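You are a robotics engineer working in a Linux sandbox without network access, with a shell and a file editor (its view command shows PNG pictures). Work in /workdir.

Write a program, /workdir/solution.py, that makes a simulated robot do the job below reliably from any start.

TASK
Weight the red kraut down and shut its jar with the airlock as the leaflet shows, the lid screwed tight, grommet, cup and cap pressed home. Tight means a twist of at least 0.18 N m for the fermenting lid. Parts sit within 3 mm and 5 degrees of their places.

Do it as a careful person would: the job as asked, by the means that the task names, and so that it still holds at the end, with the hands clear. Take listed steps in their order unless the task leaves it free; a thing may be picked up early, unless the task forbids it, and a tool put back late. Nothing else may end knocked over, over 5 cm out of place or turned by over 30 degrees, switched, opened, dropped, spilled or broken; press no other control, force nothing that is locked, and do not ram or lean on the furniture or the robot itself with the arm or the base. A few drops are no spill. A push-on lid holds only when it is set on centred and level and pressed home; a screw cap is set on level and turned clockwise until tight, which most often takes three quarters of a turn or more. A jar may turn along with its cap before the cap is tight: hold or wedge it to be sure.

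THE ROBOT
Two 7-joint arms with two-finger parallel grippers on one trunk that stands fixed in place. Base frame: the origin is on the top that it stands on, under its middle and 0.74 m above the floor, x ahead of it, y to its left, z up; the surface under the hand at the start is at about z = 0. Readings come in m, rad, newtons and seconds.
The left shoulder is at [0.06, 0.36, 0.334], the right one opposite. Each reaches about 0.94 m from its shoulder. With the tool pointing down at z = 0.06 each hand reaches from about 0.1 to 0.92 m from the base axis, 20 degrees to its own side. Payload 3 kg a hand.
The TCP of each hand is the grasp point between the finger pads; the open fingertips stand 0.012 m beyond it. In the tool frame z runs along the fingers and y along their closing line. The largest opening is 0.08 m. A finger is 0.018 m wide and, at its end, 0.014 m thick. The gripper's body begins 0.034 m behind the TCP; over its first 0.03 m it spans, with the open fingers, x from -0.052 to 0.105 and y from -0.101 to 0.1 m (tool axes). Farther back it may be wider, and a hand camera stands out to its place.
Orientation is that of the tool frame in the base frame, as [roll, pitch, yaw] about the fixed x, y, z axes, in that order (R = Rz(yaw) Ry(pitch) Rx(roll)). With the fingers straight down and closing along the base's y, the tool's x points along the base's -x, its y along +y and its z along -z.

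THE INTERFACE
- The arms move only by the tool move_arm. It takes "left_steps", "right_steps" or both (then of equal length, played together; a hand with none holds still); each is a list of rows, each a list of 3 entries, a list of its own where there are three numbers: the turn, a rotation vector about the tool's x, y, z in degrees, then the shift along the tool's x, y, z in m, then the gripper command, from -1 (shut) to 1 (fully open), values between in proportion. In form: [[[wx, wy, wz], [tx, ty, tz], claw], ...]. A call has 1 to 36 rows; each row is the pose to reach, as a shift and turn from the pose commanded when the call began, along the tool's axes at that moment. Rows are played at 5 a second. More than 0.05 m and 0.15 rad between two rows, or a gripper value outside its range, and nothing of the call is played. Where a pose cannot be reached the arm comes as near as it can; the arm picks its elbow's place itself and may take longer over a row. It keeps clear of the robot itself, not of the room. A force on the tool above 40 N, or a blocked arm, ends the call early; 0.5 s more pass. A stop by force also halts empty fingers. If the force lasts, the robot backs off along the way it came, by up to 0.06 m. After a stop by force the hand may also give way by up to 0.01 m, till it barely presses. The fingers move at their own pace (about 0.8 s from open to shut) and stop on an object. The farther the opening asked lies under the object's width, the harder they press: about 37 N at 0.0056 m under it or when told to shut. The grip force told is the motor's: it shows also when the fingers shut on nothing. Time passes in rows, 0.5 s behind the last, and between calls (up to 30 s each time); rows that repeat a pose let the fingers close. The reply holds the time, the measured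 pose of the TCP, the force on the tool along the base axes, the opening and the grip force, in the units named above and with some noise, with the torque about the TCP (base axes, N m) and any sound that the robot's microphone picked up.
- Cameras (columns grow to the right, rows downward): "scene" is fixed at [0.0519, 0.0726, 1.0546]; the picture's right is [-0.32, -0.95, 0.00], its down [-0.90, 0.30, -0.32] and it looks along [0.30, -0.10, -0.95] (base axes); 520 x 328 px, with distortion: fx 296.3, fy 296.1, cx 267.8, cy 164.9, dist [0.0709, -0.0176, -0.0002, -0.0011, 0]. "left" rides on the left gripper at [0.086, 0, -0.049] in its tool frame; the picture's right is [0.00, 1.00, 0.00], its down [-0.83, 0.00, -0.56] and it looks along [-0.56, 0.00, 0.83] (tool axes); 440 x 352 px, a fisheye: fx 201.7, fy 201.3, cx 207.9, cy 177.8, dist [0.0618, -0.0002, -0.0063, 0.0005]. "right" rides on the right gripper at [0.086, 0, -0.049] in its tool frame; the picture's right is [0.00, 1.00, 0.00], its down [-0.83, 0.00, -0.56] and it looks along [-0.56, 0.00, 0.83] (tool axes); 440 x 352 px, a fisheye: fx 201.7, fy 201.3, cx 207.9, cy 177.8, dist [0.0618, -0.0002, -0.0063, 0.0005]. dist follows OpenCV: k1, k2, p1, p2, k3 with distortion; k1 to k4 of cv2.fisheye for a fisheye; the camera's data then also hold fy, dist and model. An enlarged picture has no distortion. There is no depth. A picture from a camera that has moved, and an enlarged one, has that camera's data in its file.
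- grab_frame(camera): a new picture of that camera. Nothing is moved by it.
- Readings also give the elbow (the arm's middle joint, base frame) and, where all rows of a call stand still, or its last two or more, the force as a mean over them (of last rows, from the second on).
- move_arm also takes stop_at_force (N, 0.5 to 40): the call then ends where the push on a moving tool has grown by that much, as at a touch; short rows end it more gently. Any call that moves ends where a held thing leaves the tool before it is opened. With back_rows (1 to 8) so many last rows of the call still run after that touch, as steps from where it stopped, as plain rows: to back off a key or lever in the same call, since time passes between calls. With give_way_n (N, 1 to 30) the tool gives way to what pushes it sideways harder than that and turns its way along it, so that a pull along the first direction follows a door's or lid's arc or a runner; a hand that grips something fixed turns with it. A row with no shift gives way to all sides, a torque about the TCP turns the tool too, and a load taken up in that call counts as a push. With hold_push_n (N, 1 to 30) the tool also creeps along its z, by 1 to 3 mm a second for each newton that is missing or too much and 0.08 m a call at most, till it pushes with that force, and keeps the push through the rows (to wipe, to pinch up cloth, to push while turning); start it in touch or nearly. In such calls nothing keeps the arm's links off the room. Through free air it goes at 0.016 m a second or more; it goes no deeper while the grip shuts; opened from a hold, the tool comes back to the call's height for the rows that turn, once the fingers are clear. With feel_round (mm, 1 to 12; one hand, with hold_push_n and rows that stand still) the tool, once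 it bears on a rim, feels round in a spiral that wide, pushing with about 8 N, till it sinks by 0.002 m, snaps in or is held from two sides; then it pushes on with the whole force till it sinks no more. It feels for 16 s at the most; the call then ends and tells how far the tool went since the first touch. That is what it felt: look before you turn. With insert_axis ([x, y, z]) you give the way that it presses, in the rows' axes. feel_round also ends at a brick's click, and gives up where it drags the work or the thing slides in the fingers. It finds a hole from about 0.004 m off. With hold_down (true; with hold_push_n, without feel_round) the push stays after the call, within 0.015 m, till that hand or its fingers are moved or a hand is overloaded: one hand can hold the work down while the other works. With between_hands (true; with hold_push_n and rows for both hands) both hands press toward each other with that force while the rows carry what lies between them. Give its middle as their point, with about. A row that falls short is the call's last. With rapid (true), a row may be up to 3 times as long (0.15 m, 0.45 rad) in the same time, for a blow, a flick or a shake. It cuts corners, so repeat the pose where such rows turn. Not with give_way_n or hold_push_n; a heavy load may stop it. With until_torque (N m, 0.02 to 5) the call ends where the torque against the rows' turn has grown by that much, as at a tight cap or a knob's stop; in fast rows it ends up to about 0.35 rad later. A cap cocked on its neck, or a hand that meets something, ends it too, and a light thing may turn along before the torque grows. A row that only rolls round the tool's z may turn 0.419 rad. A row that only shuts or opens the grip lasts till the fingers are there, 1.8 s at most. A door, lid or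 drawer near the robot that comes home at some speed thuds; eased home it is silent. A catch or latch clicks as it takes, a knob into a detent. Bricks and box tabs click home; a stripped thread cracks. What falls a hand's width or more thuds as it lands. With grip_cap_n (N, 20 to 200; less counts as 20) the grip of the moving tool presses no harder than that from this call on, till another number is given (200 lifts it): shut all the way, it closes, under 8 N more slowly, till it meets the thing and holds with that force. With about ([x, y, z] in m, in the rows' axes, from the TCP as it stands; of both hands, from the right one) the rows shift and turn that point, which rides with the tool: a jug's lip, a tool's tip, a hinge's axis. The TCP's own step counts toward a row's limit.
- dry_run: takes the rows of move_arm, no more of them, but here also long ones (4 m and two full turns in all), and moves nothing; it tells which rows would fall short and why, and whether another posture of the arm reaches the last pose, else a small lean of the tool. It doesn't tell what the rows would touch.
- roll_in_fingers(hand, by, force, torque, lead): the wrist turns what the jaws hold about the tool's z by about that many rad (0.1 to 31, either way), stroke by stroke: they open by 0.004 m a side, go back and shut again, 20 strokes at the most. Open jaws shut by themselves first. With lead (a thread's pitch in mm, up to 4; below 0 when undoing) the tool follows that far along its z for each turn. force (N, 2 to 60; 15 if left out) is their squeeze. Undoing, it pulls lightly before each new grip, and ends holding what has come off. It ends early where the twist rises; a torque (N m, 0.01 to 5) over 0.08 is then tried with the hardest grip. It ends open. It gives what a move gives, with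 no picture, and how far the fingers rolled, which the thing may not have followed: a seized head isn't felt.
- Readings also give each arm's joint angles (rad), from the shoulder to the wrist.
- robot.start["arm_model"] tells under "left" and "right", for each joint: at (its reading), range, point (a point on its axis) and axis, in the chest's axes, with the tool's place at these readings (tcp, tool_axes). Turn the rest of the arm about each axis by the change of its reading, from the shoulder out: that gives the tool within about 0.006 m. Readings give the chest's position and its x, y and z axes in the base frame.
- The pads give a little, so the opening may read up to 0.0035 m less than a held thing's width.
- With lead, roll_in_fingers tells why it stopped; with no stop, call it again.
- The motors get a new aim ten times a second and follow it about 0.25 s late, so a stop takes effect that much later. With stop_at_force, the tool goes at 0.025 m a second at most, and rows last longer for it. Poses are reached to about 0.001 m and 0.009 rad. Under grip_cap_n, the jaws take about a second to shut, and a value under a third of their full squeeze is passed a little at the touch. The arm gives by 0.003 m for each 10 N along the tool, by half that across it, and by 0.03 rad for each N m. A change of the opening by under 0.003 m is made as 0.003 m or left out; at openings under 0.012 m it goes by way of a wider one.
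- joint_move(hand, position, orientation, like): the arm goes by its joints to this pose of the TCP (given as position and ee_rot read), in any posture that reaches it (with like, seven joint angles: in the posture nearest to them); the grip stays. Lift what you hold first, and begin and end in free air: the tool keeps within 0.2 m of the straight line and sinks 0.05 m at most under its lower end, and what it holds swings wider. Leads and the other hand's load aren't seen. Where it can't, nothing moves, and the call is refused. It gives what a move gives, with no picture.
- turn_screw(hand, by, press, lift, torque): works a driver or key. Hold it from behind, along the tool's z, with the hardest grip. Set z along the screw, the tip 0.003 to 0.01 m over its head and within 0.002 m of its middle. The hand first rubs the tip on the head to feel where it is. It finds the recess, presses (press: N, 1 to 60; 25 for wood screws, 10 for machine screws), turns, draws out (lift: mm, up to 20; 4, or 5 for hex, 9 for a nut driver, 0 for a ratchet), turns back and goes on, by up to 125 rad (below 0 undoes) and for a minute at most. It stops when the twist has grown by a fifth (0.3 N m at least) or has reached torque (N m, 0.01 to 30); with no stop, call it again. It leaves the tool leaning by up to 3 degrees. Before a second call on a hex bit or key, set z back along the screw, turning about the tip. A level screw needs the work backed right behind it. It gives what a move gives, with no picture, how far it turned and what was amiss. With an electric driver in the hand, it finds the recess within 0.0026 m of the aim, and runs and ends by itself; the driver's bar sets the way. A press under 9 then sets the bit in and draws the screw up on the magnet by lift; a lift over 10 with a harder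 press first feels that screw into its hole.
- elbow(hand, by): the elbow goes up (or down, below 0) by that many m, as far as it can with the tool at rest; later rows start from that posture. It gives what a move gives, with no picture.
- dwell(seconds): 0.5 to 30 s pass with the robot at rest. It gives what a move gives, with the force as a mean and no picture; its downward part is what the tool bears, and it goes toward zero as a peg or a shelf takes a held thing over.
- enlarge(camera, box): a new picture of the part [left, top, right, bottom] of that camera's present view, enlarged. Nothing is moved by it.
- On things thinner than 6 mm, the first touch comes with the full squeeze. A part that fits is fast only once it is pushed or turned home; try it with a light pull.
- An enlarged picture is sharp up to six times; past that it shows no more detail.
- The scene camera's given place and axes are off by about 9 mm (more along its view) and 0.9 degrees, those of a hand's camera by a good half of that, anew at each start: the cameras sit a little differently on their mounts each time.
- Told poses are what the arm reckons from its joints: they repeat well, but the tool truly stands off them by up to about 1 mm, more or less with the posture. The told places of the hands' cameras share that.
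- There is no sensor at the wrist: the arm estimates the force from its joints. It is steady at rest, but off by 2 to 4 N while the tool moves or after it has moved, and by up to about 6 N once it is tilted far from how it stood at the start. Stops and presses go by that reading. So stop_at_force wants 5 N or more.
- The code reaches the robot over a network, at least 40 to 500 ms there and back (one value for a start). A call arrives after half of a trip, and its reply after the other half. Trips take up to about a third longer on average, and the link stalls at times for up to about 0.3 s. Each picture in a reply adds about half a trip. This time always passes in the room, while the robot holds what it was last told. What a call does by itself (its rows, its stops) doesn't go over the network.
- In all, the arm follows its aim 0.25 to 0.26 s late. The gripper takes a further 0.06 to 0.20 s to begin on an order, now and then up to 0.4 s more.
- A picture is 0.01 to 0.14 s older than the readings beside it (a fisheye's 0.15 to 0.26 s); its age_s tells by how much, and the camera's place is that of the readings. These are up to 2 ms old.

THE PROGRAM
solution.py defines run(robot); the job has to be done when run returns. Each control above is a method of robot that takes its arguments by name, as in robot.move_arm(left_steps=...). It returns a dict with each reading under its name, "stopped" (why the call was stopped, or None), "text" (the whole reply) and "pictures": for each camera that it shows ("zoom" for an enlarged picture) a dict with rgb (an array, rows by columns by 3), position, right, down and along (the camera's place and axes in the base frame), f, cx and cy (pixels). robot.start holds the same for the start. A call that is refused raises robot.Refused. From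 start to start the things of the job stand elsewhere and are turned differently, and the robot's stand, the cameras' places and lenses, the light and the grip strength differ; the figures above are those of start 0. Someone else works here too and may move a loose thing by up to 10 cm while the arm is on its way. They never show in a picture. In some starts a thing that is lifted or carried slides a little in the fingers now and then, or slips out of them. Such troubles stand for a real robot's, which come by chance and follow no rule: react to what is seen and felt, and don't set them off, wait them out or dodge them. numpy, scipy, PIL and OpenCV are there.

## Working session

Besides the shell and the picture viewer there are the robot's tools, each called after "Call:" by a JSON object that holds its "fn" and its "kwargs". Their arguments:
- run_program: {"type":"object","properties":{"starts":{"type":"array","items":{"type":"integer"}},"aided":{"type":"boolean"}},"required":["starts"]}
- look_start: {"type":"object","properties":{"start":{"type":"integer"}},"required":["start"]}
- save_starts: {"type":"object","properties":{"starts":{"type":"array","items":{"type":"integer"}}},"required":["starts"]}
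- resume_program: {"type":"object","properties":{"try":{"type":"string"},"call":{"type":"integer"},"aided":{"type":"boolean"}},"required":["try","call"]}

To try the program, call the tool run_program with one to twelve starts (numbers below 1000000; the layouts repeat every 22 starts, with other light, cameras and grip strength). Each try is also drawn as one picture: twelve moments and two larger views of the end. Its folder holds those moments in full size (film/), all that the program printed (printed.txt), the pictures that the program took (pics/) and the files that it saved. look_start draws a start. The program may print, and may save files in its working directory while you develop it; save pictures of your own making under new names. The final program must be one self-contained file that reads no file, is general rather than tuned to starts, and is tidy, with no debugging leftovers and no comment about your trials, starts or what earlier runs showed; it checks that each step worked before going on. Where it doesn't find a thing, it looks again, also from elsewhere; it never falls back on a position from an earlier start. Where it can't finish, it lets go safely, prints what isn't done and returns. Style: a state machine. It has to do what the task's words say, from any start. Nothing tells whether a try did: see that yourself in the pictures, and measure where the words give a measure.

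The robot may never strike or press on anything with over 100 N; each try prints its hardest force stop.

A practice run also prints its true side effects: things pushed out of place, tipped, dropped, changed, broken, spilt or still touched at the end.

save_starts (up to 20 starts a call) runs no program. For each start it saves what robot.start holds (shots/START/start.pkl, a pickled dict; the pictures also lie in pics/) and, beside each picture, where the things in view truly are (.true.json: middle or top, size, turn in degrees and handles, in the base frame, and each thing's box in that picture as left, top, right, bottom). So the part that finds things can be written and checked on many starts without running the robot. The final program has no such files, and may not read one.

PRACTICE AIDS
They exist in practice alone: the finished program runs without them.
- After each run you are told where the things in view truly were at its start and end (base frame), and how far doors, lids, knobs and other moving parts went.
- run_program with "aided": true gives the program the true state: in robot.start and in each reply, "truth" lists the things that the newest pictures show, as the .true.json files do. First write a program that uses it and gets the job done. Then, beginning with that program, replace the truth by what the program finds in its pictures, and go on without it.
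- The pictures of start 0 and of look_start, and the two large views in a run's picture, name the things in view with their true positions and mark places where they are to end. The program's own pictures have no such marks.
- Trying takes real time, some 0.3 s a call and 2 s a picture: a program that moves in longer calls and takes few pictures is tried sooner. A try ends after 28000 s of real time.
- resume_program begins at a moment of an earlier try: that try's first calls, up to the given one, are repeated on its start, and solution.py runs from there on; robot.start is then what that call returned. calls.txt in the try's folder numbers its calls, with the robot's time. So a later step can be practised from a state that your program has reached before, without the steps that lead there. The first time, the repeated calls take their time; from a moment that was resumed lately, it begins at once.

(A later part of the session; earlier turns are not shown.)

```bash
cd /workdir && cat src/p5_lookout.py src/p6_steps.py
```

```text
# ---------------------------------------------------------------- looking

class Lookout:
    """Looks for things and measures them, and keeps the rig's knowledge of the table up to date."""

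    SURVEY = ((0.33, 0.3), (0.26, 0.1), (0.36, 0.42))       # x and outward y of each hand
    MOVED = 0.13                                            # how far off a moved thing is looked for

    def __init__(self, rig):
        self.rig, self.bodies = rig, rig.bodies
        self.leaflet = self.ground = None
        self.stack = [JAR]                                  # the jar and the parts that are on it
        self.measured = set()                               # shapes whose pose is more than a sighting

    def hiding(self, place, *but, within=0.15):
        """What may hide a place from a camera."""
        near = [body for shape, body in self.bodies.items() if shape not in but
                and (shape in self.stack or shape in self.measured) and norm(body.foot[:2] - place[:2]) < within]
        return [self.leaflet] + near + [hand.held() for hand in self.rig.hands if hand.load and hand.load.shape not in but]

    def survey(self):
        """Looks over the whole table with both hands, from other places each time; returns the views."""
        rig, views = self.rig, []
        for hand in rig.hands:
            rig.take_turn(hand)
            for x, y in self.SURVEY:
                place = [x, hand.outward * y, 0.33] + rig.rng.uniform(-0.04, 0.04, 3) * [1, 1, 0.3] * bool(self.ground)
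                yaws = np.array([0, 15, -15, 35, -35])
                rig.go(hand, pose(pointing_down(yaws, 22), place), abs(yaws) / 15)
                if not hand.calibrated and not hand.load:
                    hand.calibrate_camera()
                views.append(hand.view())
        self.leaflet = Leaflet.find(views) or self.leaflet
        if not self.leaflet or not all(hand.calibrated for hand in rig.hands):
            raise Setback("the leaflet or the fingers are not made out")
        self.find_stack(views, (0.3, 0), 0.3)
        self.ground = Ground(views, [self.leaflet, self.bodies[JAR]])
        rig.fixtures = np.vstack([self.leaflet.points(), self.ground.points()])
        for shape in self.loose():
            for place in self.sight(shape, views)[:1]:
                if shape not in self.bodies or norm(self.bodies[shape].middle - place) > 0.03:
                    self.bodies[shape] = Body(shape, [*place[:2], BOARD])
                    self.measured.discard(shape)
        return views

    def loose(self):
        held = [hand.load.shape for hand in self.rig.hands if hand.load]
        return [shape for shape in (*PARTS, STAND) if shape not in self.stack + held]

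    def sight(self, shape, views, centre=(0.38, 0), span=(0.32, 0.65)):
        """Places on the table where the views suggest the shape."""
        return sightings(shape, views, centre, span, 0.025, self.hiding(np.zeros(3), shape, within=np.inf))

    def find_stack(self, views, centre, span):
        """Finds the jar by the topmost broad thing in it or on it, and moves the stack there."""
        mark = [shape for shape in self.stack if shape.radius > 0.03][-1]
        old = self.bodies.get(mark) or Body(JAR, np.zeros(3))
        others = [self.leaflet] + [hand.held() for hand in self.rig.hands if hand.load]
        places = sightings(mark, views, centre, span, 0.11 if mark is JAR else old.middle[2], others)
        if not places:
            raise Setback("the jar is not found")
        if JAR not in self.bodies or norm(places[0][:2] - old.foot[:2]) > 0.012:
            self.bodies.setdefault(JAR, old)
            guide = LID if LID in self.stack else JAR
            rough = self.bodies[guide].moved(shift((places[0] - old.foot) * [1, 1, 0]))
            self.move_stack(slide(rough, views, 0.03, others).foot - self.bodies[guide].foot)

    def move_stack(self, offset):
        for shape in self.stack:
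            self.bodies[shape] = self.bodies[shape].moved(shift(offset))

    def look_at(self, body, distance, leans, earlier=(), hands=None):
        """Aims a camera at a body, from another side than the earlier views; returns the hand."""
        rig = self.rig
        yaw, lean = grid(np.arange(0, 360, 15), leans).T
        others = self.hiding(body.middle, body.shape, within=0.25)
        marks = body.points()[::len(body.shape.points) // 24]
        ways = []
        for hand in hands or rig.hands:
            tools = pose(pointing_down(yaw, lean), body.middle) @ shift(-carry(hand.mount, UP[None] * distance)[0])
            eyes = (tools @ hand.mount)[:, :3, 3]
            bearing = unit((eyes - body.middle) * [1, 1, 0])
            costs = 0.05 * abs(lean - leans[0]) + 8 * np.array(
                [Sight(hand.lens, tool, hand.mount, OPEN).covered(marks, others).mean() for tool in tools])
            for view in earlier:
                costs += 3 * np.maximum(bearing @ unit(view.eye - body.middle), 0)
            if earlier:
                costs += 3 * norm(body.axis[:2]) * (1 - abs(bearing @ body.axis))
            ways += [(*way, hand) for way in itertools.islice(rig.ranked(hand, tools, costs, each=1), 4)]
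        trouble = NoWay(f"no camera can be aimed at the {body.shape.name}")
        for _, _, posture, hand in sorted(ways, key=lambda way: way[0] + 2 * (way[3] is not rig.busy)):
            try:
                rig.take_turn(hand)
                rig.travel(hand, posture)
                hand.rest()
                return hand
            except NoWay as no_way:
                trouble = no_way
        raise trouble

    def find(self, shape):
        """Measures a loose part: where it was last seen, or else wherever a new survey suggests it."""
        if shape in self.bodies and self.inspect(self.bodies[shape]):
            return
        self.bodies.pop(shape, None)
        for place in self.sight(shape, self.survey()):
            if self.inspect(Body(shape, [*place[:2], BOARD])):
                return
        raise Setback(f"the {shape.name} is not found")

    def inspect(self, body):
        """Looks closely at a loose part and at its neighbours; tells whether it is there."""
        shape = body.shape
        self.measured.discard(shape)
        wide = [self.look_at(body, 0.24, (25, 10, 40)).view()]
        for place in self.sight(shape, wide, body.middle, self.MOVED)[:2]:
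            body = identify(shape, wide, place, self.hiding(place, shape))[0]
            if overlap(body, wide, self.hiding(place, shape)) > 0.3:
                break
        else:
            return False
        self.bodies[shape], close = body, []
        while len(close) < 4:
            hand = self.look_at(body, 0.17, (0, -10, 15, 30), close or wide)
            close.append(hand.view(body))
            if len(wide) < 2:
                wide.append(hand.view())
            others = self.hiding(body.middle, shape)
            body, margin = identify(shape, close + wide[:1], body.middle, others)
            if not confirmed(body, close[-1:], others):
                if len(close) > 1:
                    return False
            elif margin > 0.02:
                break
        self.bodies[shape] = body
        self.measured.add(shape)
        self.update_neighbours(body, wide)
        return True

    def update_neighbours(self, part, views):
        for shape in self.loose():
            old = self.bodies.get(shape)
            if shape is part.shape or not old or norm(old.middle - part.middle) > 0.2:
                continue
            others = self.hiding(old.middle, shape)
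            if shape in self.measured and overlap(old, views, others) > 0.5:
                continue
            for place in self.sight(shape, views, old.middle, self.MOVED)[:1]:
                body = identify(shape, views, place, self.hiding(place, shape))[0]
                if overlap(body, views, self.hiding(place, shape)) > 0.35:
                    self.bodies[shape] = body
                    self.measured.add(shape)

    def measure_load(self, hand, views):
        """Fits the load to views taken while it was held, and notes how it sits in the fingers."""
        axes = hand.tool[:3, :3]
        prior = stiffness([0.002, 0.0005, 0.003], [1, 4, 1], axes)
        body = measure(hand.held(), views, prior, (), 0.01, (axes[:, 0], axes[:, 2]))
        if not body:
            raise Setback(f"the {hand.load.shape.name} does not sit in the fingers as it should")
        hand.load = body.moved(inverse(hand.tool))

    def measure_base(self, shape, views):
        """Fits a part of the stack to the views, and moves the whole stack with it."""
        old = self.bodies[shape]
        body = measure(old, views, STANDING, self.hiding(old.foot, shape), 0.012)
        if not body:
            raise Setback(f"the {shape.name} is not where it was")
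        self.move_stack((body.foot - old.foot) * [1, 1, 0])
        return body


# ---------------------------------------------------------------- the leaflet's steps

PAD_MIDDLE, PAD_HALF = 0.003, 0.008   # where a pad's middle is along the tool, and half its size
PLAY = 0.007                          # how much wider than a part the fingers open


class Step:
    """One part of the leaflet: where it goes, how it is held and how it is made fast.

    Its foot belongs seat above its base's foot. The pads grip it between the heights of band, width
    apart and aside off its axis. It may be let go up to drop above its seat, and rests up to proud
    above that until it is made fast. All in millimetres."""

    def __init__(self, shape, base, seat, band, width, aside=0, squeeze=20, squash=0, drop=0, proud=3, press=None):
        self.shape, self.base, self.squeeze, self.press = shape, base, squeeze, press
        self.seat, self.width, self.aside, self.squash, self.drop, self.proud = MM * np.array(
            [seat, width, aside, squash, drop, proud])
        self.band = MM * np.array(band)

    def holds(self):
        """Ways to hold the part: tool poses in its frame, with their leans, widths and costs."""
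        low, high = self.band
        lean, out, height, side = grid(np.arange(-176, 180, 8), [0, 0.003, 0.006],
                                       spaced(low - 0.003, high + 0.003, max((high - low) / 12, 0.0015)),
                                       [1, -1] if self.aside else [0]).T
        pad = np.c_[out * np.sign(lean), side * self.aside, height]
        tools = pose(pointing_down(0, lean), pad) @ shift(-UP * PAD_MIDDLE)
        line = carry(inverse(tools), np.outer(spaced(low, high, MM), UP))[..., ::2] - [0, PAD_MIDDLE]
        touch = (abs(line) < PAD_HALF).all(-1).sum(1) * MM
        costs = 3 * (1 - np.minimum(touch / min(high - low, 2 * PAD_HALF), 1)) + 100 * out
        costs += 15 * abs(height - (low + high) / 2)
        good = (touch > 0.0055) & ((out == 0) | (abs(lean) > 20))
        holds = [(tool, angle, self.width, cost) for tool, angle, cost in zip(tools[good], lean[good], costs[good])]
        if self.shape.radius < OPEN / 2:
            radius, height = self.shape.profile.T
            end = min(radius[height == 0].max(), radius[height == self.shape.height].max())
            endways = pose(turn(X, np.pi / 2), UP * self.shape.height / 2)
            holds += [(endways @ shift(-UP * (PAD_MIDDLE + out)), 180, self.shape.height, 3 + 200 * out)
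                      for out in np.arange(0, end + 0.003, 0.002)]
        return map(np.array, zip(*holds))

    def let_go_height(self, hold, stack):
        """How far above its seat a part so held can be let go, given points of the stack round the seat."""
        if abs(hold[2, 1]) < 0.2 and -28 < np.degrees(np.arctan2(hold[2, 0], -hold[2, 2])) < 95:
            for height in spaced(0, self.drop, 0.002):
                if min(gripper_gap(shift(UP * height) @ hold, self.width + play, stack) for play in (0, PLAY)) > 0.001:
                    return height
        return None

    def grasps(self, body, stack, things, ground):
        """Tool poses, widths and costs to take the part as it lies; dear ones serve only to set it aside."""
        holds, leans, widths, costs = self.holds()
        tools = body.frame @ pose(turn(UP, np.radians(np.arange(0, 360, 10))))[:, None] @ holds
        steep = tools[..., 2, 2] < -0.6
        for i in np.flatnonzero(steep.any(0)):
            height = self.let_go_height(holds[i], stack)
            if gripper_gap(holds[i], widths[i] + PLAY, self.shape.points) < 0.001:
                steep[:, i] = False
            elif height is None:
                costs[i] += 20 + abs((leans[i] + 169) % 360 - 180) / (2 if body.tilt > 135 else 60)
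            else:
                costs[i] += abs(leans[i]) / 15 + 250 * height
        things = things[norm(things - body.middle) < 0.25]
        edges = {width: gripper_edges(width + PLAY) for width in set(widths)}
        found, blocked = {}, {}
        for i, spin in sorted(zip(*np.nonzero(steep.T)), key=lambda pair: costs[pair[0]]):
            tool, kind = tools[spin, i], (spin, leans[i], holds[i, 1, 3] > 0.03)
            if kind in found or any(norm(tool[:3, 3] - place) < depth for place, depth in blocked.get(kind, ())):
                continue
            gap = 0.02 if ground.gap(carry(tool, edges[widths[i]])) > 0.0018 else 0
            for back in (0, 0.02, 0.045):
                if gap > 0.001:
                    gap = min(gap, gripper_gap(tool @ shift(-UP * back), widths[i] + PLAY, things))
            if gap > 0.001:
                found[kind] = tool, widths[i], costs[i] + 0.006 / gap
            else:
                blocked.setdefault(kind, []).append((tool[:3, 3], 0.001 - gap))
        if not found:
            raise Setback("there is no room to grip it")
        return map(np.array, zip(*found.values()))


STEPS = (
    Step(DISC, JAR, 88.5, (3.4, 28), 12, squeeze=35),
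    Step(WEIGHT, DISC, 3.4, (12, 28), 34, squeeze=40),
    Step(SEAL, JAR, 114, (0, 10.5), 7.9, aside=43, drop=8, press=(80, 10.5, 16)),
    Step(LID, JAR, 107.5, (20, 40), 48, squeeze=35, proud=20),
    Step(GROMMET, LID, 30, (10, 20), 28, squash=3.5, drop=4, proud=12, press=(12, 20, 30)),
    Step(CUP, GROMMET, 1, (19, 58), 35, drop=6, proud=18, press=(20, 58.4, 30)),
    Step(BELL, CUP, 31, (0, 37.5), 19, drop=14, proud=12),
    Step(CAP, CUP, 46.5, (0, 24), 41.8, proud=18, press=(16, 24, 30)),
)
```

```bash
cd /workdir && cat src/p7_job.py src/devlog.py src/probe.py; cat build.py; cat lg; cat show.py
```

```text
# ---------------------------------------------------------------- the job

class Job:
    """The state machine. Each state is a method that returns the next one; a setback leads to recover."""

    PATIENCE = 9                      # setbacks that one step may take

    def __init__(self, robot):
        self.rig = Rig(robot)
        self.lookout = Lookout(self.rig)
        self.bodies = self.rig.bodies
        self.steps = list(STEPS)      # those still to do
        self.setbacks = 0
        self.hand = None              # the hand that has the part
        self.width = 0                # of the part, where it is gripped

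    def run(self, state):
        while state:
            try:
                state = state()
            except Setback as setback:
                state = self.note(setback)

    def note(self, setback):
        print(f"{self.step.shape.name}: {setback}")
        self.setbacks += 1
        return self.recover if self.setbacks <= self.PATIENCE else self.give_up

    @property
    def step(self):
        return self.steps[0]

    def seat(self):
        """The part as it is to sit."""
        return Body(self.step.shape, self.bodies[self.step.base].foot + UP * self.step.seat)

    def stack_points(self):
        return np.vstack([self.bodies[shape].points() for shape in self.lookout.stack])

    # ------------------------------------------------------------ states

    def prepare(self):
        """Raises the hands and draws them back from the leaflet, then looks over the table."""
        for hand in self.rig.hands:
            hand.line(shift(UP * max(0.37 - hand.tool[2, 3], 0)) @ hand.aim)
            hand.line(shift(X * min(0.5 - hand.tool[0, 3], 0)) @ hand.aim, 0.04)
        for hand in self.rig.hands:
            self.rig.park(hand)
        self.lookout.survey()
        return self.find

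    def find(self):
        self.lookout.find(self.step.shape)
        return self.pick

    def pick(self):
        """Takes the part, lifts it clear of the stack and measures how it sits in the fingers."""
        rig, step, body = self.rig, self.step, self.bodies[self.step.shape]
        stack = self.stack_points()
        tools, widths, costs = step.grasps(body, stack - self.seat().foot, rig.points(step.shape), self.lookout.ground)
        costs += rig.rng.random(len(costs)) * self.setbacks
        hand, index = rig.approach(rig.hands, tools, tools @ shift(-UP * 0.07), costs)
        self.hand, self.width = hand, widths[index]
        hand.set_opening(self.width + PLAY)
        hand.rest()
        others = self.lookout.hiding(body.middle, step.shape)
        seen = measure(body, [hand.view(body)], stiffness([0.003, 0.003, 0.0007], 1.5), others)
        if not seen:
            raise Setback("it is no longer where it was")
        goal = pose(swing(body.axis, seen.axis), seen.middle) @ shift(-body.middle) @ tools[index]
        self.bodies[step.shape] = seen
        hand.glide(goal @ shift(-UP * 0.03), within=0.001)
        hand.line(goal, 0.005, stop_at_force=8)
        if norm(hand.tool[:3, 3] - goal[:3, 3]) > 0.003:
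            raise Setback("the fingers met something on the way")
        hand.set_opening(self.width - step.squash if step.squash else 0, grip_cap_n=step.squeeze)
        if not self.gripped():
            raise Setback("the fingers did not close on it")
        load = self.bodies.pop(step.shape).moved(inverse(hand.tool))
        hand.load = load.moved(shift(Y * (np.round(load.middle[1] / 0.043) * step.aside - load.middle[1])))
        hand.line(shift(UP * 0.02) @ hand.aim, 0.005)
        hand.rise(0.05)
        return self.examine

    def gripped(self):
        return -0.4 * self.width < self.hand.opening - self.width < 0.002 and self.hand.reading('gripper_force') > 2

    def examine(self):
        """Measures the load, and decides whether it can go to its seat as it is held."""
        hand = self.hand
        if not self.gripped():
            raise Setback("it slipped out")
        hand.rest()
        self.lookout.measure_load(hand, [hand.view(hand.held())])
        return self.set_aside if self.let_go_height() is None else self.set_on

    def let_go_height(self):
        return self.step.let_go_height(inverse(self.hand.load.frame), self.stack_points() - self.seat().foot)

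    def set_on(self):
        """Carries the part over the jar, measures its base, lowers it to its seat and lets go."""
        rig, lookout, hand, step = self.rig, self.lookout, self.hand, self.step
        top = self.stack_points()[:, 2].max()
        tools = self.seat().frame @ pose(turn(UP, np.radians(np.arange(0, 360, 15)))) @ inverse(hand.load.frame)
        clear = top - self.seat().foot[2]
        starts = shift(np.cross(tools[:, :3, 1], UP) * 0.065 + UP * (clear + 0.05)) @ tools
        rig.approach([hand], tools, starts, rig.rng.random(len(tools)) * self.setbacks)
        hand.rest()
        known = self.seat().foot
        lookout.find_stack([hand.view()], known, lookout.MOVED)
        if norm(self.seat().foot - known) > 0.015:
            return self.set_on
        views = [hand.view(self.bodies[step.base])]
        lookout.measure_base(step.base, views)
        hand.glide(self.aligned(clear + 0.012))
        hand.rest()
        lookout.measure_load(hand, [hand.view(hand.held())])
        views.append(hand.view(self.bodies[step.base]))
        lookout.measure_base(step.base, views)
        height = self.let_go_height()
        if height is None:
            return self.set_aside
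        hand.glide(self.aligned(clear + 0.004), within=0.0005)
        hand.line(self.aligned(height or -0.003), 0.003, stop_at_force=7)
        if self.above_seat() > height + step.proud:
            raise Setback("it does not go down to its seat")
        self.let_go()
        return self.screw if step.shape is LID else self.press if step.press else self.check

    def aligned(self, height):
        """The tool pose that has the load upright, so high above its seat."""
        held, seat = self.hand.held(), self.seat()
        return pose(swing(held.axis, UP), seat.at(height)) @ shift(-held.foot) @ self.hand.tool

    def above_seat(self):
        return self.hand.held().foot[2] - self.seat().foot[2]

    def let_go(self):
        hand = self.hand
        self.bodies[self.step.shape] = hand.held()
        hand.set_opening(self.width + PLAY, grip_cap_n=200)
        hand.load = None
        hand.line(hand.aim @ shift(-UP * 0.025), 0.008)
        hand.rise(0.06)
        hand.set_opening(OPEN)

    def set_aside(self):
        """Puts the part down on a free spot, as nearly upright as the gripper allows, to grip it anew."""
        rig, hand, ground = self.rig, self.hand, self.lookout.ground
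        shape, edges = self.step.shape, gripper_edges(self.width + PLAY)
        ways = []
        for lean in range(-40, 62, 3):
            body = hand.load.moved(pose(pointing_down(0, lean)))
            fall = max(0.003 - carry(pose(pointing_down(0, lean)), edges)[:, 2].min() + body.lowest(), 0)
            awkward = np.interp(body.tilt, [0, 10, 75, 90, 115, 180], [9 * (shape is CUP), 6, 6, 1, 3, 12])
            if fall < 0.008:
                ways.append((awkward + 100 * fall, pose(pointing_down(0, lean), UP * (fall - body.lowest()) - body.middle * [1, 1, 0])))
        if not ways:
            raise Setback("it cannot be put down as it is held")
        spots = grid(spaced(0.22, 0.42, 0.04), spaced(-0.5, 0.5, 0.04), [0])
        spots[:, 2] = ground.level(spots)
        ring = turn(UP, np.radians(np.arange(0, 360, 30))) @ X * (shape.reach + 0.025)
        room = cKDTree(rig.points()).query(spots + UP * 0.02)[0]
        good = (ground.level(spots[:, None] + ring) == spots[:, 2:]).all(1) & (spots[:, 2] < 2 * BOARD)
        best = np.argsort(-np.minimum(room, 0.13) * good + 0.05 * norm(spots - hand.tool[:3, 3]))[:5]
        tools = pose(turn(UP, np.radians(np.arange(0, 360, 20)))[:, None], spots[best]).reshape(-1, 4, 4)
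        tools = tools @ min(ways, key=lambda way: way[0])[1]
        things = rig.points()
        tools = tools[[ground.gap(carry(tool, edges)) > 0.002 and gripper_gap(tool, OPEN, things) > 0.012 for tool in tools]]
        index = rig.approach([hand], tools, shift(UP * 0.06) @ tools, np.zeros(len(tools)))[1]
        hand.line(tools[index], 0.005, stop_at_force=6)
        self.let_go()
        self.setbacks += 1
        return self.find

    def come_down_on(self, height, opening):
        """Brings the hand straight above the part that was set; returns the pose with the fingertips at a height on it."""
        part = self.measure_part()
        tools = pose(pointing_down(np.arange(0, 360, 15)), part.at(height) + UP * FINGERTIP)
        self.hand, index = self.rig.approach([self.rig.busy], tools, shift(UP * 0.04) @ tools, np.zeros(len(tools)))
        self.hand.set_opening(opening)
        return tools[index]

    def press(self):
        """Presses the part home with the fingertips."""
        opening, top, force = self.step.press
        goal, hand = self.come_down_on(top * MM, opening * MM), self.hand
        hand.glide(shift(UP * 0.008) @ goal, within=0.0007)
        hand.line(shift(-UP * 0.008) @ goal, 0.002, stop_at_force=6)
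        for push in (8, 14, 20, 25, 30):
            hand.line(hand.aim, hold=8, hold_push_n=min(push, force))
            print('  press', push, round((hand.tool[2, 3] - FINGERTIP - self.seat().at(top * MM)[2]) * 1e3, 1), end=';')
        hand.rise(0.04)
        hand.set_opening(OPEN)
        return self.check

    def screw(self):
        """Screws the lid tight by its knob."""
        goal, hand = self.come_down_on(0.024, self.step.width + PLAY), self.hand
        hand.glide(shift(UP * 0.022) @ goal, within=0.0007)
        hand.glide(goal, 0.005)
        hand.call("roll_in_fingers", hand=hand.side, by=12, force=25, torque=0.25, lead=3)
        hand.aim = hand.tool
        hand.set_opening(self.step.width + PLAY)
        hand.rise(0.04)
        hand.set_opening(OPEN)
        return self.check

    def measure_part(self):
        """Measures the part where it has been set, and its base with it."""
        lookout, shape = self.lookout, self.step.shape
        body, views = self.bodies[shape], []
        for leans in ((25, 35, 15), (-5, 5, 15)):
            hand = lookout.look_at(body, 0.17, leans, views, [self.rig.busy])
            views.append(hand.view(body))
        body = measure(body, views, stiffness(0.004, 4), lookout.hiding(body.foot, shape), 0.01)
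        if not body:
            raise Setback("it is not where it was set")
        self.bodies[shape] = body
        lookout.measured.add(shape)
        return body

    def check(self):
        part, seat = self.measure_part(), self.seat()
        print(part.shape.name, (part.foot - seat.foot) * 1e3, round(part.tilt, 1))
        self.bodies[part.shape] = Body(part.shape, [*part.foot[:2], part.foot[2]])
        self.lookout.stack.append(self.steps.pop(0).shape)
        self.setbacks = 0
        return self.find if self.steps else self.finish

    def recover(self):
        for hand in [self.rig.busy]:
            if hand.load and not self.gripped():
                self.bodies[self.step.shape] = Body(self.step.shape, [*hand.held().foot[:2], BOARD])
                hand.load = None
            if not hand.load and hand.opening < self.width + PLAY / 2:
                hand.set_opening(self.width + PLAY, grip_cap_n=200)
            if hand.tool[2, 3] < 0.3:
                hand.rise(0.06)
            if not hand.load:
                hand.set_opening(OPEN)
        if self.hand and self.hand.load:
            return self.examine
        return self.find if self.lookout.ground else self.prepare

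    def give_up(self):
        print("Not done:", ", ".join(step.shape.name for step in self.steps))
        return None

    def finish(self):
        for hand in self.rig.hands:
            self.rig.park(hand)
        print("Done.")
        return None


def run(robot):
    job = Job(robot)
    job.run(job.prepare)


import pickle, time, traceback, sys, types, glob
RESUME = []
np.set_printoptions(precision=1, suppress=True, linewidth=200)
LOG = open('log.txt', 'w'); STORE = []; TRUTH = {}; HOPS = []; FITS = []; PLANS = []; T0 = time.process_time()
def log(*a):
    print(*a, file=LOG, flush=True)
NAMES = {'kraut jar': JAR, 'packing disc': DISC, 'pickling weight': WEIGHT, 'jar seal': SEAL, 'fermenting lid': LID,
         'rubber grommet': GROMMET, 'airlock cup': CUP, 'airlock bell': BELL, 'airlock cap': CAP}
NAME = {v: k for k, v in NAMES.items()}
_call = Hand.call
NCALL = [0]
def call(self, control, **k):
    NCALL[0] += 1
    short = ' '.join((f'{len(v)}r {np.round(v[-1][0], 1)} {np.array(v[-1][1]) * 1e3} c{(v[-1][2] + 1) * 40:.0f}' if a.endswith('_steps') else f'{a}={np.round(v, 3).tolist()}') for a, v in k.items() if a not in ('like', 'orientation', 'hand', 'camera'))
    q0 = self.posture
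    try:
        r = _call(self, control, **k)
        if 'like' in k: HOPS.append((self.side, q0, np.array(k['like']), self.posture))
    except Setback as e:
        if 'like' in k: HOPS.append((self.side, q0, np.array(k['like']), None))
        log(f'  #{NCALL[0]} {self.side} {control} {short} REFUSED {e} {q0.round(2).tolist()} {np.round(k.get("like", 0), 2).tolist()}'); raise
    for th in r.get('truth', []): TRUTH[th['name']] = th
    extra = [l for l in r['text'].split('\n') if not l.startswith(('left_', 'right_', 'clock', 'chest', 'left joints allow', 'right joints allow'))]
    if control in ('move_arm', 'joint_move', 'roll_in_fingers'):
        dq = f" dq {abs(self.posture - k['like']).max():.2f} q{self.posture}" if 'like' in k else ''
        log(f"  #{NCALL[0]} t{r['clock']:.0f} {self.side[0]} {control[:4]} {short} -> {self.reading('position') * 1e3} F{self.reading('force')} Tz{self.reading('torque')[2]:.2f} w{self.opening * 1e3:.1f} g{self.reading('gripper_force'):.0f}{dq} {' | '.join(extra)[:600]}")
    elif control == 'dry_run' and r.get(f'{self.side} hand would fall short'):
        log(f"  #{NCALL[0]} dry {short} {r['text'][:400]}")
    elif control == 'dwell' and any(extra): log(f"  #{NCALL[0]} dwell {' | '.join(extra)[:300]}")
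    return r
Hand.call = call
_View = View.__init__
def view_init(self, picture, *a):
    _View(self, picture, *a); self.args = (picture, *a)
View.__init__ = view_init
_view = Hand.view
STATE = ['']
def view(self, body=None):
    v = _view(self, body); picture = dict(v.args[0]); picture['rgb'] = cv2.imencode('.png', picture['rgb'])[1]
    STORE.append((STATE[0], self.side, (picture, *v.args[1:]), NCALL[0], dict(TRUTH))); v.number = len(STORE) - 1
    return v
Hand.view = view
def plain(b): return b and ((b.shape.name, b.foot, b.axis) if isinstance(b, Body) else ('leaflet', b.frame))
def report(kind, start, body, views, others, more=''):
    FITS.append((kind, STATE[0], [v.number for v in views], plain(start), plain(body), [plain(o) for o in others]))
    b = body or start; th = TRUTH.get(NAME.get(b.shape)); f, t = evidence(b, views, others)
    log(f"   F{len(FITS) - 1} {kind} {b.shape.name} v{[v.number for v in views]} {'' if body else 'FAILED '}foot {b.foot * 1e3} tilt {b.tilt:.1f} moved {(b.foot - start.foot) * 1e3} {degrees_between(b.axis, start.axis):.1f}deg q{f / t:.2f} o{overlap(b, views, others):.2f}",
        f"err {(b.middle - th['centre']) * 1e3} tilt {th.get('tilt', 0)}" if th and 'centre' in th else '', more)
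_measure, _identify = measure, identify
def measure(body, views, prior, others=(), *a, **k):
    r = _measure(body, views, prior, others, *a, **k); report('measure', body, r, views, others); return r
def identify(shape, views, place, others=(), *a, **k):
    r = _identify(shape, views, place, others, *a, **k); report('identify', Body.around(shape, place, UP), r[0], views, others, f'margin {r[1] * 1e3:.0f}'); return r
import gzip, io
SHAPES = {s.name: s for s in (JAR, STAND, *PARTS)}
def blank(name):
    return globals()[name].__new__(globals()[name])
def save(job, name):
    class P(pickle.Pickler):
        def reducer_override(self, o):
            if type(o).__name__ in ('Job', 'Rig', 'Hand', 'Arm', 'Lookout', 'Body', 'Lens', 'Leaflet', 'Ground', 'View'): return blank, (type(o).__name__,), o.__dict__
            return NotImplemented
        def persistent_id(self, o):
            if o is job.rig.hands[0].robot: return 'robot'
            if o is blank: return 'blank'
            if isinstance(o, Shape): return 'shape:' + o.name
            if isinstance(o, Step): return 'step:' + o.shape.name
            if job.lookout.ground and o is job.lookout.ground.cells: return 'cells'
    job.rig.readings.pop('pictures', None)
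    with gzip.open(f'state_{NCALL[0]}.gz', 'wb', 3) as f: P(f).dump((job, name, NCALL[0], TRUTH))
def restore(robot, path):
    class U(pickle.Unpickler):
        def persistent_load(self, i):
            if i == 'robot': return robot
            if i == 'blank': return blank
            if i == 'cells': return grid(np.arange(230), np.arange(500)) * Ground.CELL + Ground.CORNER
            return SHAPES[i[6:]] if i.startswith('shape:') else next(s for s in STEPS if s.shape.name == i[5:])
    job, name, NCALL[0], truth = U(gzip.open(path)).load(); TRUTH.update(truth)
    return job, name
def wrap(name):
    old = getattr(Job, name)
    def new(self, *a):
        STATE[0] = f"{name} {self.step.shape.name if self.steps else ''}"
        log(f"== {STATE[0]} cpu{time.process_time() - T0:.0f} {a[0] if a else ''}")
        if name in ('find', 'pick', 'set_on', 'press', 'screw', 'check'): save(self, name)
        if name == 'find': log('   truth', ' '.join(f"{NAMES[n].name}:{np.array(t['centre']) * 1e3}t{t.get('tilt')}y{t.get('yaw')}" for n, t in TRUTH.items() if NAMES.get(n) in self.lookout.stack))
        if name == 'pick': PLANS.append(dict(step=self.step.shape.name, bodies=[plain(b) for b in self.bodies.values()], stack=[s.name for s in self.lookout.stack]))
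        return old(self, *a)
    setattr(Job, name, new)
for name in ('prepare', 'find', 'pick', 'examine', 'set_on', 'set_aside', 'fasten', 'press', 'screw', 'check', 'recover', 'note', 'give_up', 'finish'):
    if hasattr(Job, name): wrap(name)
_above = Job.above_seat
def above(self):
    r = _above(self); log(f"   above seat {r * 1e3:.1f} off {(self.hand.held().foot - self.seat().foot)[:2] * 1e3} tilt {self.hand.held().tilt:.1f} lean {degrees_between(self.hand.tool[:3, 2], -UP):.0f}"); return r
Job.above_seat = above
def run(robot):
    try:
        if robot.start['clock'] > 1:
            path = next(p for p in RESUME if abs(restore(robot, p)[0].rig.readings['clock'] - robot.start['clock']) < 3)
            job, name = restore(robot, path)
            probe(job) if 'probe' in globals() else job.run(getattr(job, name))
        else:
            job = Job(robot); job.run(job.prepare)
    except Exception:
        log(traceback.format_exc()); print(traceback.format_exc()[-600:])
    log(f'cpu{time.process_time() - T0:.0f}')
    pickle.dump(dict(store=STORE, hops=HOPS, truth=TRUTH, fits=FITS, plans=PLANS), open('log.pkl', 'wb'))
def tr(hand, *names):
    hand.view()
    log('   TRUTH', ' '.join(f"{n}:{np.array(t['centre']) * 1e3}t{t.get('tilt')}y{t.get('yaw')}" for n, t in TRUTH.items() if any(k in n for k in names)))
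def probe(job):
    rig = job.rig; part = job.measure_part()
    tools = pose(pointing_down(np.arange(0, 360, 15)), part.at(0.0105 + 0.012))
    hand, i = rig.approach([rig.busy], tools, shift(UP * 0.04) @ tools, np.zeros(len(tools)))
    hand.set_opening(0.078)
    hand.glide(shift(UP * 0.006) @ tools[i], within=0.0005)
    hand.line(shift(-UP * 0.008) @ tools[i], 0.001, stop_at_force=5)
    tr(hand, 'seal', 'weight', 'disc')
    for force in (4, 8, 14, 22):
        hand.line(hand.aim, hold=10, hold_push_n=force)
        tr(hand, 'seal', 'weight', 'disc')
    hand.rise(0.05)
    tr(hand, 'seal', 'weight', 'disc')
    job.measure_part()
import sys,glob
# build.py [dev tail files...] [state files (*.gz)...] : solution.py = src/p*.py (+ tails)
src=''.join(open(f).read().strip('\n')+'\n\n\n' for f in sorted(glob.glob('/workdir/src/p[0-9]*.py'))).rstrip('\n')+'\n'
open('/workdir/core.py','w').write(src)
for f in sys.argv[1:]:
    if not f.endswith('.gz'): src+='\n\n'+open('/workdir/src/'+f+'.py').read()
src=src.replace('RESUME = []','RESUME = '+repr(['/workdir/'+f for f in sys.argv[1:] if f.endswith('.gz')]))
compile(src,'solution.py','exec'); open('/workdir/solution.py','w').write(src); print(src.count('\n'),'lines')
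#!/bin/bash
# lg run from-pattern [n lines] [width]: compact log
f=runs/$1/log.txt
awk -v p="$2" 'f||$0~p{f=1;print}' $f | head -${3:-60} | sed -e 's/stopped in row \([0-9]*\) ([a-z]* hand): the force on the tool changed by as much as was asked.*/TOUCH r\1/' -e 's/ dq [0-9.]* q\[.*\]//' -e 's/position=\[[^]]*\] //' -e 's/\[-*0\. *-*0\. *-*0\. *\] //' -e 's/  */ /g' | cut -c1-${4:-200}
"""show.py run [cols scale] items...: items vN (view N raw) or FN (fit N drawn on its views) -> v/m.png"""
import sys,pickle,numpy as np,cv2
sys.path.insert(0,'/workdir')
from core import *
SH={s.name:s for s in (JAR,STAND,*PARTS)}
def load(run): return pickle.load(open(f'/workdir/runs/{run}/log.pkl','rb'))
def view(L,i):
    st,side,(pic,*rest),n,truth=L['store'][i]; pic=dict(pic); pic['rgb']=cv2.imdecode(pic['rgb'],1)
    v=View(pic,*rest); v.raw=pic['rgb']; v.label=f'v{i} {st} #{n}'; v.truth=truth; return v
def body(p):
    if p[0]=='leaflet':
        l=Leaflet(0,0,0); l.frame=p[1]; return l
    return Body(SH[p[0]],p[1],p[2])
def draw(v,bodies=(),others=(),size=500):
    k=size/max(v.raw.shape[:2]); im=cv2.resize(v.raw,None,fx=k,fy=k,interpolation=cv2.INTER_CUBIC)
    for b,c in zip(bodies,[(0,255,0),(255,0,255),(0,255,255)]*3):
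        for p in seen_edges(b,v,others)[1]: cv2.circle(im,tuple(np.rint((p+.5)*k*4-2).astype(int)),3,c,-1,cv2.LINE_AA,2)
    cv2.putText(im,v.label,(3,14),0,.45,(255,255,0),1,cv2.LINE_AA)
    out=np.zeros((size,size,3),np.uint8); out[:im.shape[0],:im.shape[1]]=im; return out
def sheet(ims,cols=3,path='/workdir/v/m.png'):
    ims=list(ims)
    while len(ims)%cols: ims.append(0*ims[0])
    cv2.imwrite(path,np.vstack([np.hstack(ims[i:i+cols]) for i in range(0,len(ims),cols)])[...,::-1])
if __name__=='__main__':
    a=sys.argv[1:]; cols,size=3,500; ims=[]
    while a:
        x=a.pop(0)
        if x[0]=='c': cols=int(x[1:])
        elif x[0]=='s': size=int(x[1:])
        elif x[0]=='v': ims.append(draw(view(L,int(x[1:])),size=size))
        elif x[0]=='F':
            kind,st,vs,start,res,others=L['fits'][int(x[1:])]
            for i in vs: ims.append(draw(view(L,i),[body(res or start)],[body(o) for o in others],size))
        else: L=load(x)
    sheet(ims,cols)
```

```bash
cd /workdir && ls runs | tail -8; ./lg 019_start1 "== find lid" 70 190
```

```text
017_start18
018_start1
018_start18
018_start2
018_start4
019_start1
019_start18
019_start4
== find lid cpu32 
 truth jar:[272. -41. 61.]t0y98.0 packing disc:[273. -40. 103.]t0y81.0 weight:[274. -40. 106.]t0y-114.0 seal:[273. -40. 119.]t0y-114.0
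 #198 t313 r join -> [ 301.5 -123.6 176.5] F[-0.2 1.4 -0.9] Tz0.08 w79.6 g0 
 #199 t316 r join -> [ 296.3 -200.3 163.1] F[-0.1 1.3 0.1] Tz0.21 w79.6 g0 
 F26 identify lid v[43] foot [ 236.3 -215.9 12. ] tilt 0.2 moved [0.3 0.1 7. ] 0.2deg q0.95 o0.90 err [1.4 0.1 2. ] tilt 0 margin 356
 #202 t320 r join -> [ 277.3 -203.2 103.8] F[0. 0.6 0.6] Tz0.08 w79.6 g0 
 F27 identify lid v[44, 43] foot [ 236.2 -215.7 10.9] tilt 0.1 moved [-0.1 0.1 -1. ] 0.1deg q0.95 o0.92 err [1.3 0.2 0.9] tilt 0 margin 863
 F28 identify grommet v[43, 45] foot [ 329.3 -310. 8.4] tilt 0.6 moved [ 0.3 -1. -6.6] 0.6deg q0.89 o0.64 err [ 1.3 -0.1 -1.6] tilt 0 margin 165
 F29 identify bell v[43, 45] foot [ 283.9 -313.3 9.3] tilt 1.5 moved [-0.1 -1.3 3. ] 1.5deg q0.90 o0.57 err [ 0.8 -0.9 -1. ] tilt 0 margin 108
 F30 identify cup's stand v[43, 45] foot [ 372.8 -193.5 9.9] tilt 1.2 moved [ 7.8 1.5 -5.1] 1.2deg q0.60 o0.65 margin 20
== pick lid cpu37 
 #206 t331 r join -> [ 249.8 -221.5 128.7] F[ 0.3 1.3 -0.2] Tz0.16 w79.6 g0 
 #207 t333 r join -> [ 259.9 -175.5 142. ] F[ 0.8 -1.2 -1. ] Tz-0.01 w79.6 g0 
 #209 t334 r move 2r [ 0. -0. 0.] [-25.7 -0.1 30.7] c80 -> [ 259.4 -175.1 101.7] F[0.5 1.5 0.5] Tz0.05 w79.6 g0 
 #210 t336 r move 3r [0 0 0] c55 -> [ 259.3 -175.1 101.9] F[0.5 1.2 0.5] Tz0.03 w54.7 g0 
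 F31 measure lid v[46] foot [ 236.3 -215.4 10.7] tilt 0.2 moved [ 0. 0.3 -0.2] 0.2deg q0.92 o0.93 err [1.2 0.5 0.7] tilt 0 
 #213 t339 r move 2r [ 0.1 -0.1 0.1] [-0.2 0.3 40.1] c55 -> [ 246.4 -197.3 70.8] F[1.5 0.8 0.8] Tz-0.04 w54.7 g0 
 #215 t343 r move 7r [ 0. 0. 30.] c55 stop_at_force=8 -> [ 237.4 -214.1 47.8] F[1.1 1. 0.5] Tz-0.10 w54.7 g0 
 #216 t344 r move 3r [0 0 0] c0 grip_cap_n=35 -> [ 237.1 -214. 47.9] F[1.3 0.8 0.7] Tz-0.11 w47.3 g37 
 #217 t346 r move 4r [ 12.8 -0. -15.4] c0 -> [ 237.1 -214.1 67.6] F[ 0.5 0.9 -0.9] Tz0.07 w47.3 g37 
 #218 t348 r move 4r [ 32. -0. -38.4] c0 -> [ 236.9 -214.1 117.6] F[ 0.7 0.6 -1.8] Tz-0.01 w47.3 g37 
== examine lid cpu42 
 F32 measure lid v[47] foot [ 236.1 -215.7 80.9] tilt 0.6 moved [-0.2 -0.3 0.1] 0.4deg q0.84 o0.94 err [1. 0.1 0.8] tilt 0 
== set_on lid cpu42 
 #221 t352 r join -> [ 290.9 -165.9 231.7] F[ 0.7 0.6 -1.9] Tz0.04 w47.3 g37 
 #222 t353 r join -> [337. -22.9 212.2] F[-0.3 0.2 -0.9] Tz0.03 w47.3 g37 
 F33 measure jar v[49] foot [273.8 -40.3 0.7] tilt 0.1 moved [1.5 0.2 0.7] 0.1deg q0.95 o0.34 err [1.8 0.7 0.7] tilt 0 
 #227 t357 r move 3r [ 0. 0. -0.] [23.7 -0.3 70.1] c0 -> [275.8 -39.7 174.7] F[0.3 2. 0.2] Tz0.30 w47.3 g36 
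 F34 measure lid v[50] foot [273.5 -40.2 137.2] tilt 0.3 moved [-0.1 0.1 -0.5] 0.2deg q0.83 o0.88 err [0.5 0.7 0.2] tilt 0 
 F35 measure jar v[49, 51] FAILED foot [273.8 -40.3 0. ] tilt 0.0 moved 0.0deg q1.00 o0.00 err [1.8 0.7 0. ] tilt 0 
== note lid cpu42 the jar is not where it was
== recover lid cpu42 
 #231 t362 r move 5r [ 38.9 0.2 -45.6] c0 -> [275.8 -39.3 235.1] F[-0.6 0.7 -1.5] Tz0.09 w47.3 g36 
== examine lid cpu42 
 F36 measure lid v[52] foot [273.8 -40. 197.4] tilt 0.9 moved [0.2 0.1 0.3] 0.7deg q0.83 o0.85 err [ 0.5 -0.2 1.4] tilt 0 
== set_on lid cpu42 
 #234 t365 r join -> [341.6 -40.2 213. ] F[-1.5 0.7 -0.5] Tz0.14 w47.3 g36 
 F37 measure jar v[54] foot [273. -40.7 0.8] tilt 0.2 moved [-0.8 -0.4 0.8] 0.2deg q0.98 o0.36 err [0.9 0.1 0.8] tilt 0 
 #239 t369 r move 4r [ 0.1 0. -0.1] [24.4 -0.4 72. ] c0 -> [275.7 -41.3 174.8] F[-0.1 2.2 0.1] Tz0.25 w47.3 g36 
 F38 measure lid v[55] foot [272.8 -41.4 137.3] tilt 0.6 moved [-0.3 0. -0.3] 0.7deg q0.82 o0.88 err [1. 0.6 0.3] tilt 1 
 F39 measure jar v[54, 56] FAILED foot [273. -40.7 0. ] tilt 0.0 moved 0.0deg q1.00 o0.00 err [1. 0.3 0. ] tilt 0 
== note lid cpu43 the jar is not where it was
== recover lid cpu43 
 #243 t373 r move 5r [ 39.6 -0. -45.1] c0 -> [275. -40.9 235. ] F[-0.1 1.8 -1.7] Tz0.18 w47.3 g37 
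== examine lid cpu43 
 F40 measure lid v[57] foot [272.4 -40.8 197.5] tilt 0.1 moved [ 0.3 -0. 0.3] 0.8deg q0.84 o0.83 err [0.4 0.2 0.5] tilt 1 
== set_on lid cpu43 
 #246 t377 r join -> [338.6 -23.2 213.1] F[-0.7 0.9 0. ] Tz0.17 w47.3 g36 
 F41 measure jar v[59] foot [273.5 -40.6 0.9] tilt 0.0 moved [0.5 0.2 0.9] 0.0deg q1.00 o0.45 err [1.5 0.4 0.9] tilt 0 
 #251 t381 r move 3r [-0.1 0. 0.1] [23.4 0.1 71.1] c0 -> [276. -40.1 174.5] F[ 0.3 2. -0.3] Tz0.22 w47.3 g36 
 F42 measure lid v[60] foot [273.6 -40.5 137.2] tilt 0.5 moved [-0.2 -0. -0.2] 0.5deg q0.85 o0.94 err [0.7 0.5 1.2] tilt 1 
 F43 measure jar v[59, 61] FAILED foot [273.5 -40.6 0. ] tilt 0.0 moved 0.0deg q1.00 o0.00 err [1.5 0.4 0. ] tilt 0 
== note lid cpu44 the jar is not where it was
== recover lid cpu44 
 #255 t385 r move 4r [ 39.6 -0. -45.1] c0 -> [275.8 -40. 235.7] F[-0.8 2.2 -1.6] Tz0.16 w47.3 g36 
== examine lid cpu44 
 F44 measure lid v[62] foot [273.1 -40.6 198.1] tilt 0.5 moved [0.3 0.1 0.3] 0.8deg q0.86 o0.88 err [0. 0.3 1.1] tilt 1 
== set_on lid cpu44 
 #258 t388 r join -> [339.5 -22.8 212.6] F[-0.9 1.1 -0.4] Tz0.25 w47.3 g36 
 F45 measure jar v[64] foot [273. -40.4 0.7] tilt 0.1 moved [-0.5 0.2 0.7] 0.1deg q1.00 o0.41 err [0.9 0.6 0.7] tilt 0 
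 #263 t393 r move 4r [-0.1 0. 0.1] [23.7 0.3 71.9] c0 -> [276.1 -39.5 174.7] F[0.8 2. 0. ] Tz0.23 w47.3 g37 
 F46 measure lid v[65] foot [272.8 -40.3 137. ] tilt 0.6 moved [-0.2 -0. -0.2] 0.6deg q0.86 o0.81 err [1. 0.6 1. ] tilt 1 
 F47 measure jar v[64, 66] FAILED foot [273. -40.4 0. ] tilt 0.0 moved 0.0deg q1.00 o0.00 err [1. 0.6 0. ] tilt 0 
== note lid cpu44 the jar is not where it was
== recover lid cpu44 
 #267 t397 r move 4r [ 39.9 -0.1 -44.9] c0 -> [275.7 -40.1 235.5] F[-0.9 0.4 -2. ] Tz0.12 w47.3 g36 
== examine lid cpu44 
 F48 measure lid v[67] foot [272.7 -40.8 197.9] tilt 0.3 moved [0.1 0. 0.1] 0.4deg q0.82 o0.85 err [0.8 0.1 0.9] tilt 1 
== set_on lid cpu44 
 #270 t401 r join -> [238.8 18.6 213.1] F[ 2.9 -1.4 -0.8] Tz-0.17 w47.3 g36 
```

```bash
cd /workdir && ./lg 019_start4 "== find lid" 50 190; ls runs/019_start4
```

```text
== find lid cpu40 
 truth jar:[269. -9. 61.]t0y-91.0 packing disc:[269. -9. 103.]t0y-161.0 weight:[270. -9. 106.]t0y-81.0 seal:[270. -8. 119.]t0y38.0
 #225 t301 r join -> [ 305.1 -105.3 184.2] F[ 2.5 -1. -1. ] Tz-0.13 w79.7 g0 
 #226 t303 r join -> [ 292.1 -190.3 177.2] F[-0.1 -0.7 1.9] Tz-0.12 w79.7 g0 
 F30 identify lid v[48] foot [ 236.6 -203.8 11.5] tilt 0.4 moved [0.6 0.2 6.5] 0.4deg q0.96 o0.93 err [0.5 0.3 1.5] tilt 0 margin 339
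 #229 t307 r join -> [ 262.7 -180.2 116.5] F[ 1. -1.3 -1.4] Tz0.12 w79.7 g0 
 F31 identify lid v[49, 48] foot [ 236.5 -203.4 10.7] tilt 0.2 moved [-0.1 0.3 -0.8] 0.2deg q0.96 o0.94 err [0.5 0.6 0.7] tilt 0 margin 818
 F32 identify grommet v[48, 50] foot [ 424.4 -199.8 7. ] tilt 5.4 moved [-0.6 1.2 -8. ] 5.4deg q0.88 o0.71 err [ 2.2 0.8 -3.1] tilt 0 margin 69
 F33 identify cup v[48, 50] foot [ 388. -235.6 25.9] tilt 88.5 moved [-28. 31.4 33.9] 88.5deg q0.79 o0.94 err [ 0.5 1.3 -1.2] tilt 90 margin 87
 F34 identify bell v[48, 50] foot [ 320.2 -164.6 9.8] tilt 0.7 moved [-5.8 -2.6 3.5] 0.7deg q0.95 o0.85 err [ 0.1 0.2 -0.5] tilt 0 margin 106
 F35 identify cap v[48, 50] foot [ 344.3 -309.6 8.3] tilt 0.5 moved [-2.7 -0.6 -4.7] 0.5deg q0.96 o0.75 err [ 1.3 0.3 -2.7] tilt 0 margin 94
 F36 identify cup's stand v[48, 50] foot [ 374.3 -182.3 26.1] tilt 179.3 moved [ 6.3 0.7 11.1] 179.3deg q0.76 o0.70 margin 23
== pick lid cpu46 
 #233 t318 r join -> [ 260.2 -162.9 102.2] F[-0.9 -1.4 -0.4] Tz0.15 w79.7 g0 
 #235 t320 r move 3r [0 0 0] c55 -> [ 260.1 -163. 101.9] F[-1.3 -1.6 -0.1] Tz0.09 w54.9 g0 
 F37 measure lid v[51] foot [ 236.5 -203.3 10.6] tilt 0.1 moved [ 0. 0.1 -0.1] 0.2deg q0.95 o0.92 err [0.5 0.7 0.6] tilt 0 
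 #238 t322 r move 2r [-0. 0.2 -0. ] [-0.4 0. 39.9] c55 -> [ 247.3 -185. 70.6] F[ 0.3 -2.7 0.2] Tz-0.20 w54.9 g0 
 #240 t325 r move 6r [ 0. 0. 30.] c55 stop_at_force=8 -> [ 237.9 -201.5 48.2] F[-3.1 -2.3 1. ] Tz0.15 w54.9 g0 
 #241 t327 r move 3r [0 0 0] c0 grip_cap_n=35 -> [ 237.9 -201.4 48.2] F[-2.9 -2.2 0.9] Tz0.14 w47.4 g35 
 #242 t328 r move 4r [ 12.9 0. -15.3] c0 -> [ 237.5 -201.8 68.4] F[-1.6 -2.6 -1.1] Tz-0.15 w47.4 g35 
 #243 t330 r move 4r [ 32.2 0.1 -38.3] c0 -> [ 237.8 -201.7 118. ] F[-1.3 -2.1 -0.4] Tz-0.17 w47.4 g35 
== examine lid cpu51 
 F38 measure lid v[52] foot [ 236.4 -203.9 79.9] tilt 0.3 moved [-0.1 -0.2 -0.3] 0.3deg q0.89 o0.96 err [ 0.4 1. -0.1] tilt 0 
== set_on lid cpu51 
 #246 t333 r join -> [ 326.4 -170.4 174.1] F[-2.4 -1.7 -0.1] Tz-0.09 w47.4 g35 
 #247 t335 r join -> [335.5 8.9 213.3] F[ 0.5 -1. 0. ] Tz-0.10 w47.4 g34 
 F39 measure jar v[54] foot [269.4 -8.4 0.2] tilt 0.0 moved [-0.6 -0.1 0.2] 0.0deg q0.92 o0.55 err [0.4 0.6 0.2] tilt 0 
 #252 t339 r move 4r [ 0. 0. -0.] [25.5 0.1 71.4] c0 -> [272.1 -7.4 174.7] F[0.4 0.8 0.9] Tz0.18 w47.4 g35 
 F40 measure lid v[55] foot [269.4 -8.4 136.9] tilt 0.2 moved [-0. 0. -0.1] 0.1deg q0.87 o0.77 err [ 0.4 0.6 -0.1] tilt 0 
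 F41 measure jar v[54, 56] FAILED foot [269.4 -8.4 0. ] tilt 0.0 moved 0.0deg q1.00 o0.00 err [0.4 0.6 0. ] tilt 0 
== note lid cpu52 the jar is not where it was
== recover lid cpu52 
 #256 t342 r move 5r [ 38.8 0. -45.8] c0 -> [272. -7.7 235.5] F[ 1.7 -1.5 -0.3] Tz-0.22 w47.4 g36 
== examine lid cpu52 
 F42 measure lid v[57] foot [269.2 -8.3 197.3] tilt 0.3 moved 0.1deg q0.87 o0.66 err [0.1 0.7 0.3] tilt 0 
== set_on lid cpu52 
 #259 t345 r join -> [303.7 50.9 213.2] F[-2.1 -3.1 -0.5] Tz0.02 w47.4 g35 
 F43 measure jar v[59] foot [269.6 -8.2 -0.1] tilt 0.0 moved [ 0.3 0.2 -0.1] 0.0deg q0.70 o0.49 err [ 0.7 0.8 -0.1] tilt 0 
 #264 t348 r move 4r [-0. -0. 0.1] [24.5 -0.1 70.9] c0 -> [271.4 -5.5 175. ] F[-0.9 -1.1 0.1] Tz-0.02 w47.4 g35 
 F44 measure lid v[60] foot [269.9 -7.9 137.1] tilt 0.4 moved [ 0. -0. 0.] 0.3deg q0.87 o0.87 err [-0.1 0.2 0.1] tilt 1 
 F45 measure jar v[59, 61] FAILED foot [269.6 -8.2 0. ] tilt 0.0 moved 0.0deg q1.00 o0.00 err [0.6 0.8 0. ] tilt 0 
== note lid cpu53 the jar is not where it was
== recover lid cpu53 
 #268 t351 r move 4r [ 39. 0. -45.6] c0 -> [271.1 -5.7 235.9] F[-0.4 -2.3 -1.5] Tz-0.16 w47.4 g35 
== examine lid cpu53 
 F46 measure lid v[62] foot [269.8 -8.3 197.7] tilt 0.4 moved 0.0deg q0.84 o0.86 err [0.8 0.8 0.7] tilt 1 
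== set_on lid cpu53 
 #271 t354 r join -> [328.6 25.8 213.2] F[ 0.7 -2.7 0.6] Tz-0.07 w47.4 g35 
 F47 measure jar v[64] foot [269.5 -8.1 0.3] tilt 0.3 moved [-0.1 0. 0.3] 0.3deg q0.91 o0.48 err [0.7 0.5 0.3] tilt 0 
 #276 t357 r move 4r [ 0.1 0. -0.1] [25.2 0.1 71. ] c0 -> [272.4 -6.8 174.8] F[-0.9 -1.6 -0.6] Tz-0.17 w47.4 g34 
calls.txt
film
film.png
log.pkl
log.txt
pics
printed.txt
solution.py
state_112.gz
state_118.gz
state_125.gz
state_138.gz
state_154.gz
state_160.gz
state_167.gz
state_180.gz
state_196.gz
state_216.gz
state_224.gz
state_232.gz
state_245.gz
state_258.gz
state_270.gz
state_282.gz
state_294.gz
state_306.gz
state_318.gz
state_330.gz
state_342.gz
state_354.gz
state_39.gz
state_49.gz
state_71.gz
state_81.gz
state_94.gz
```

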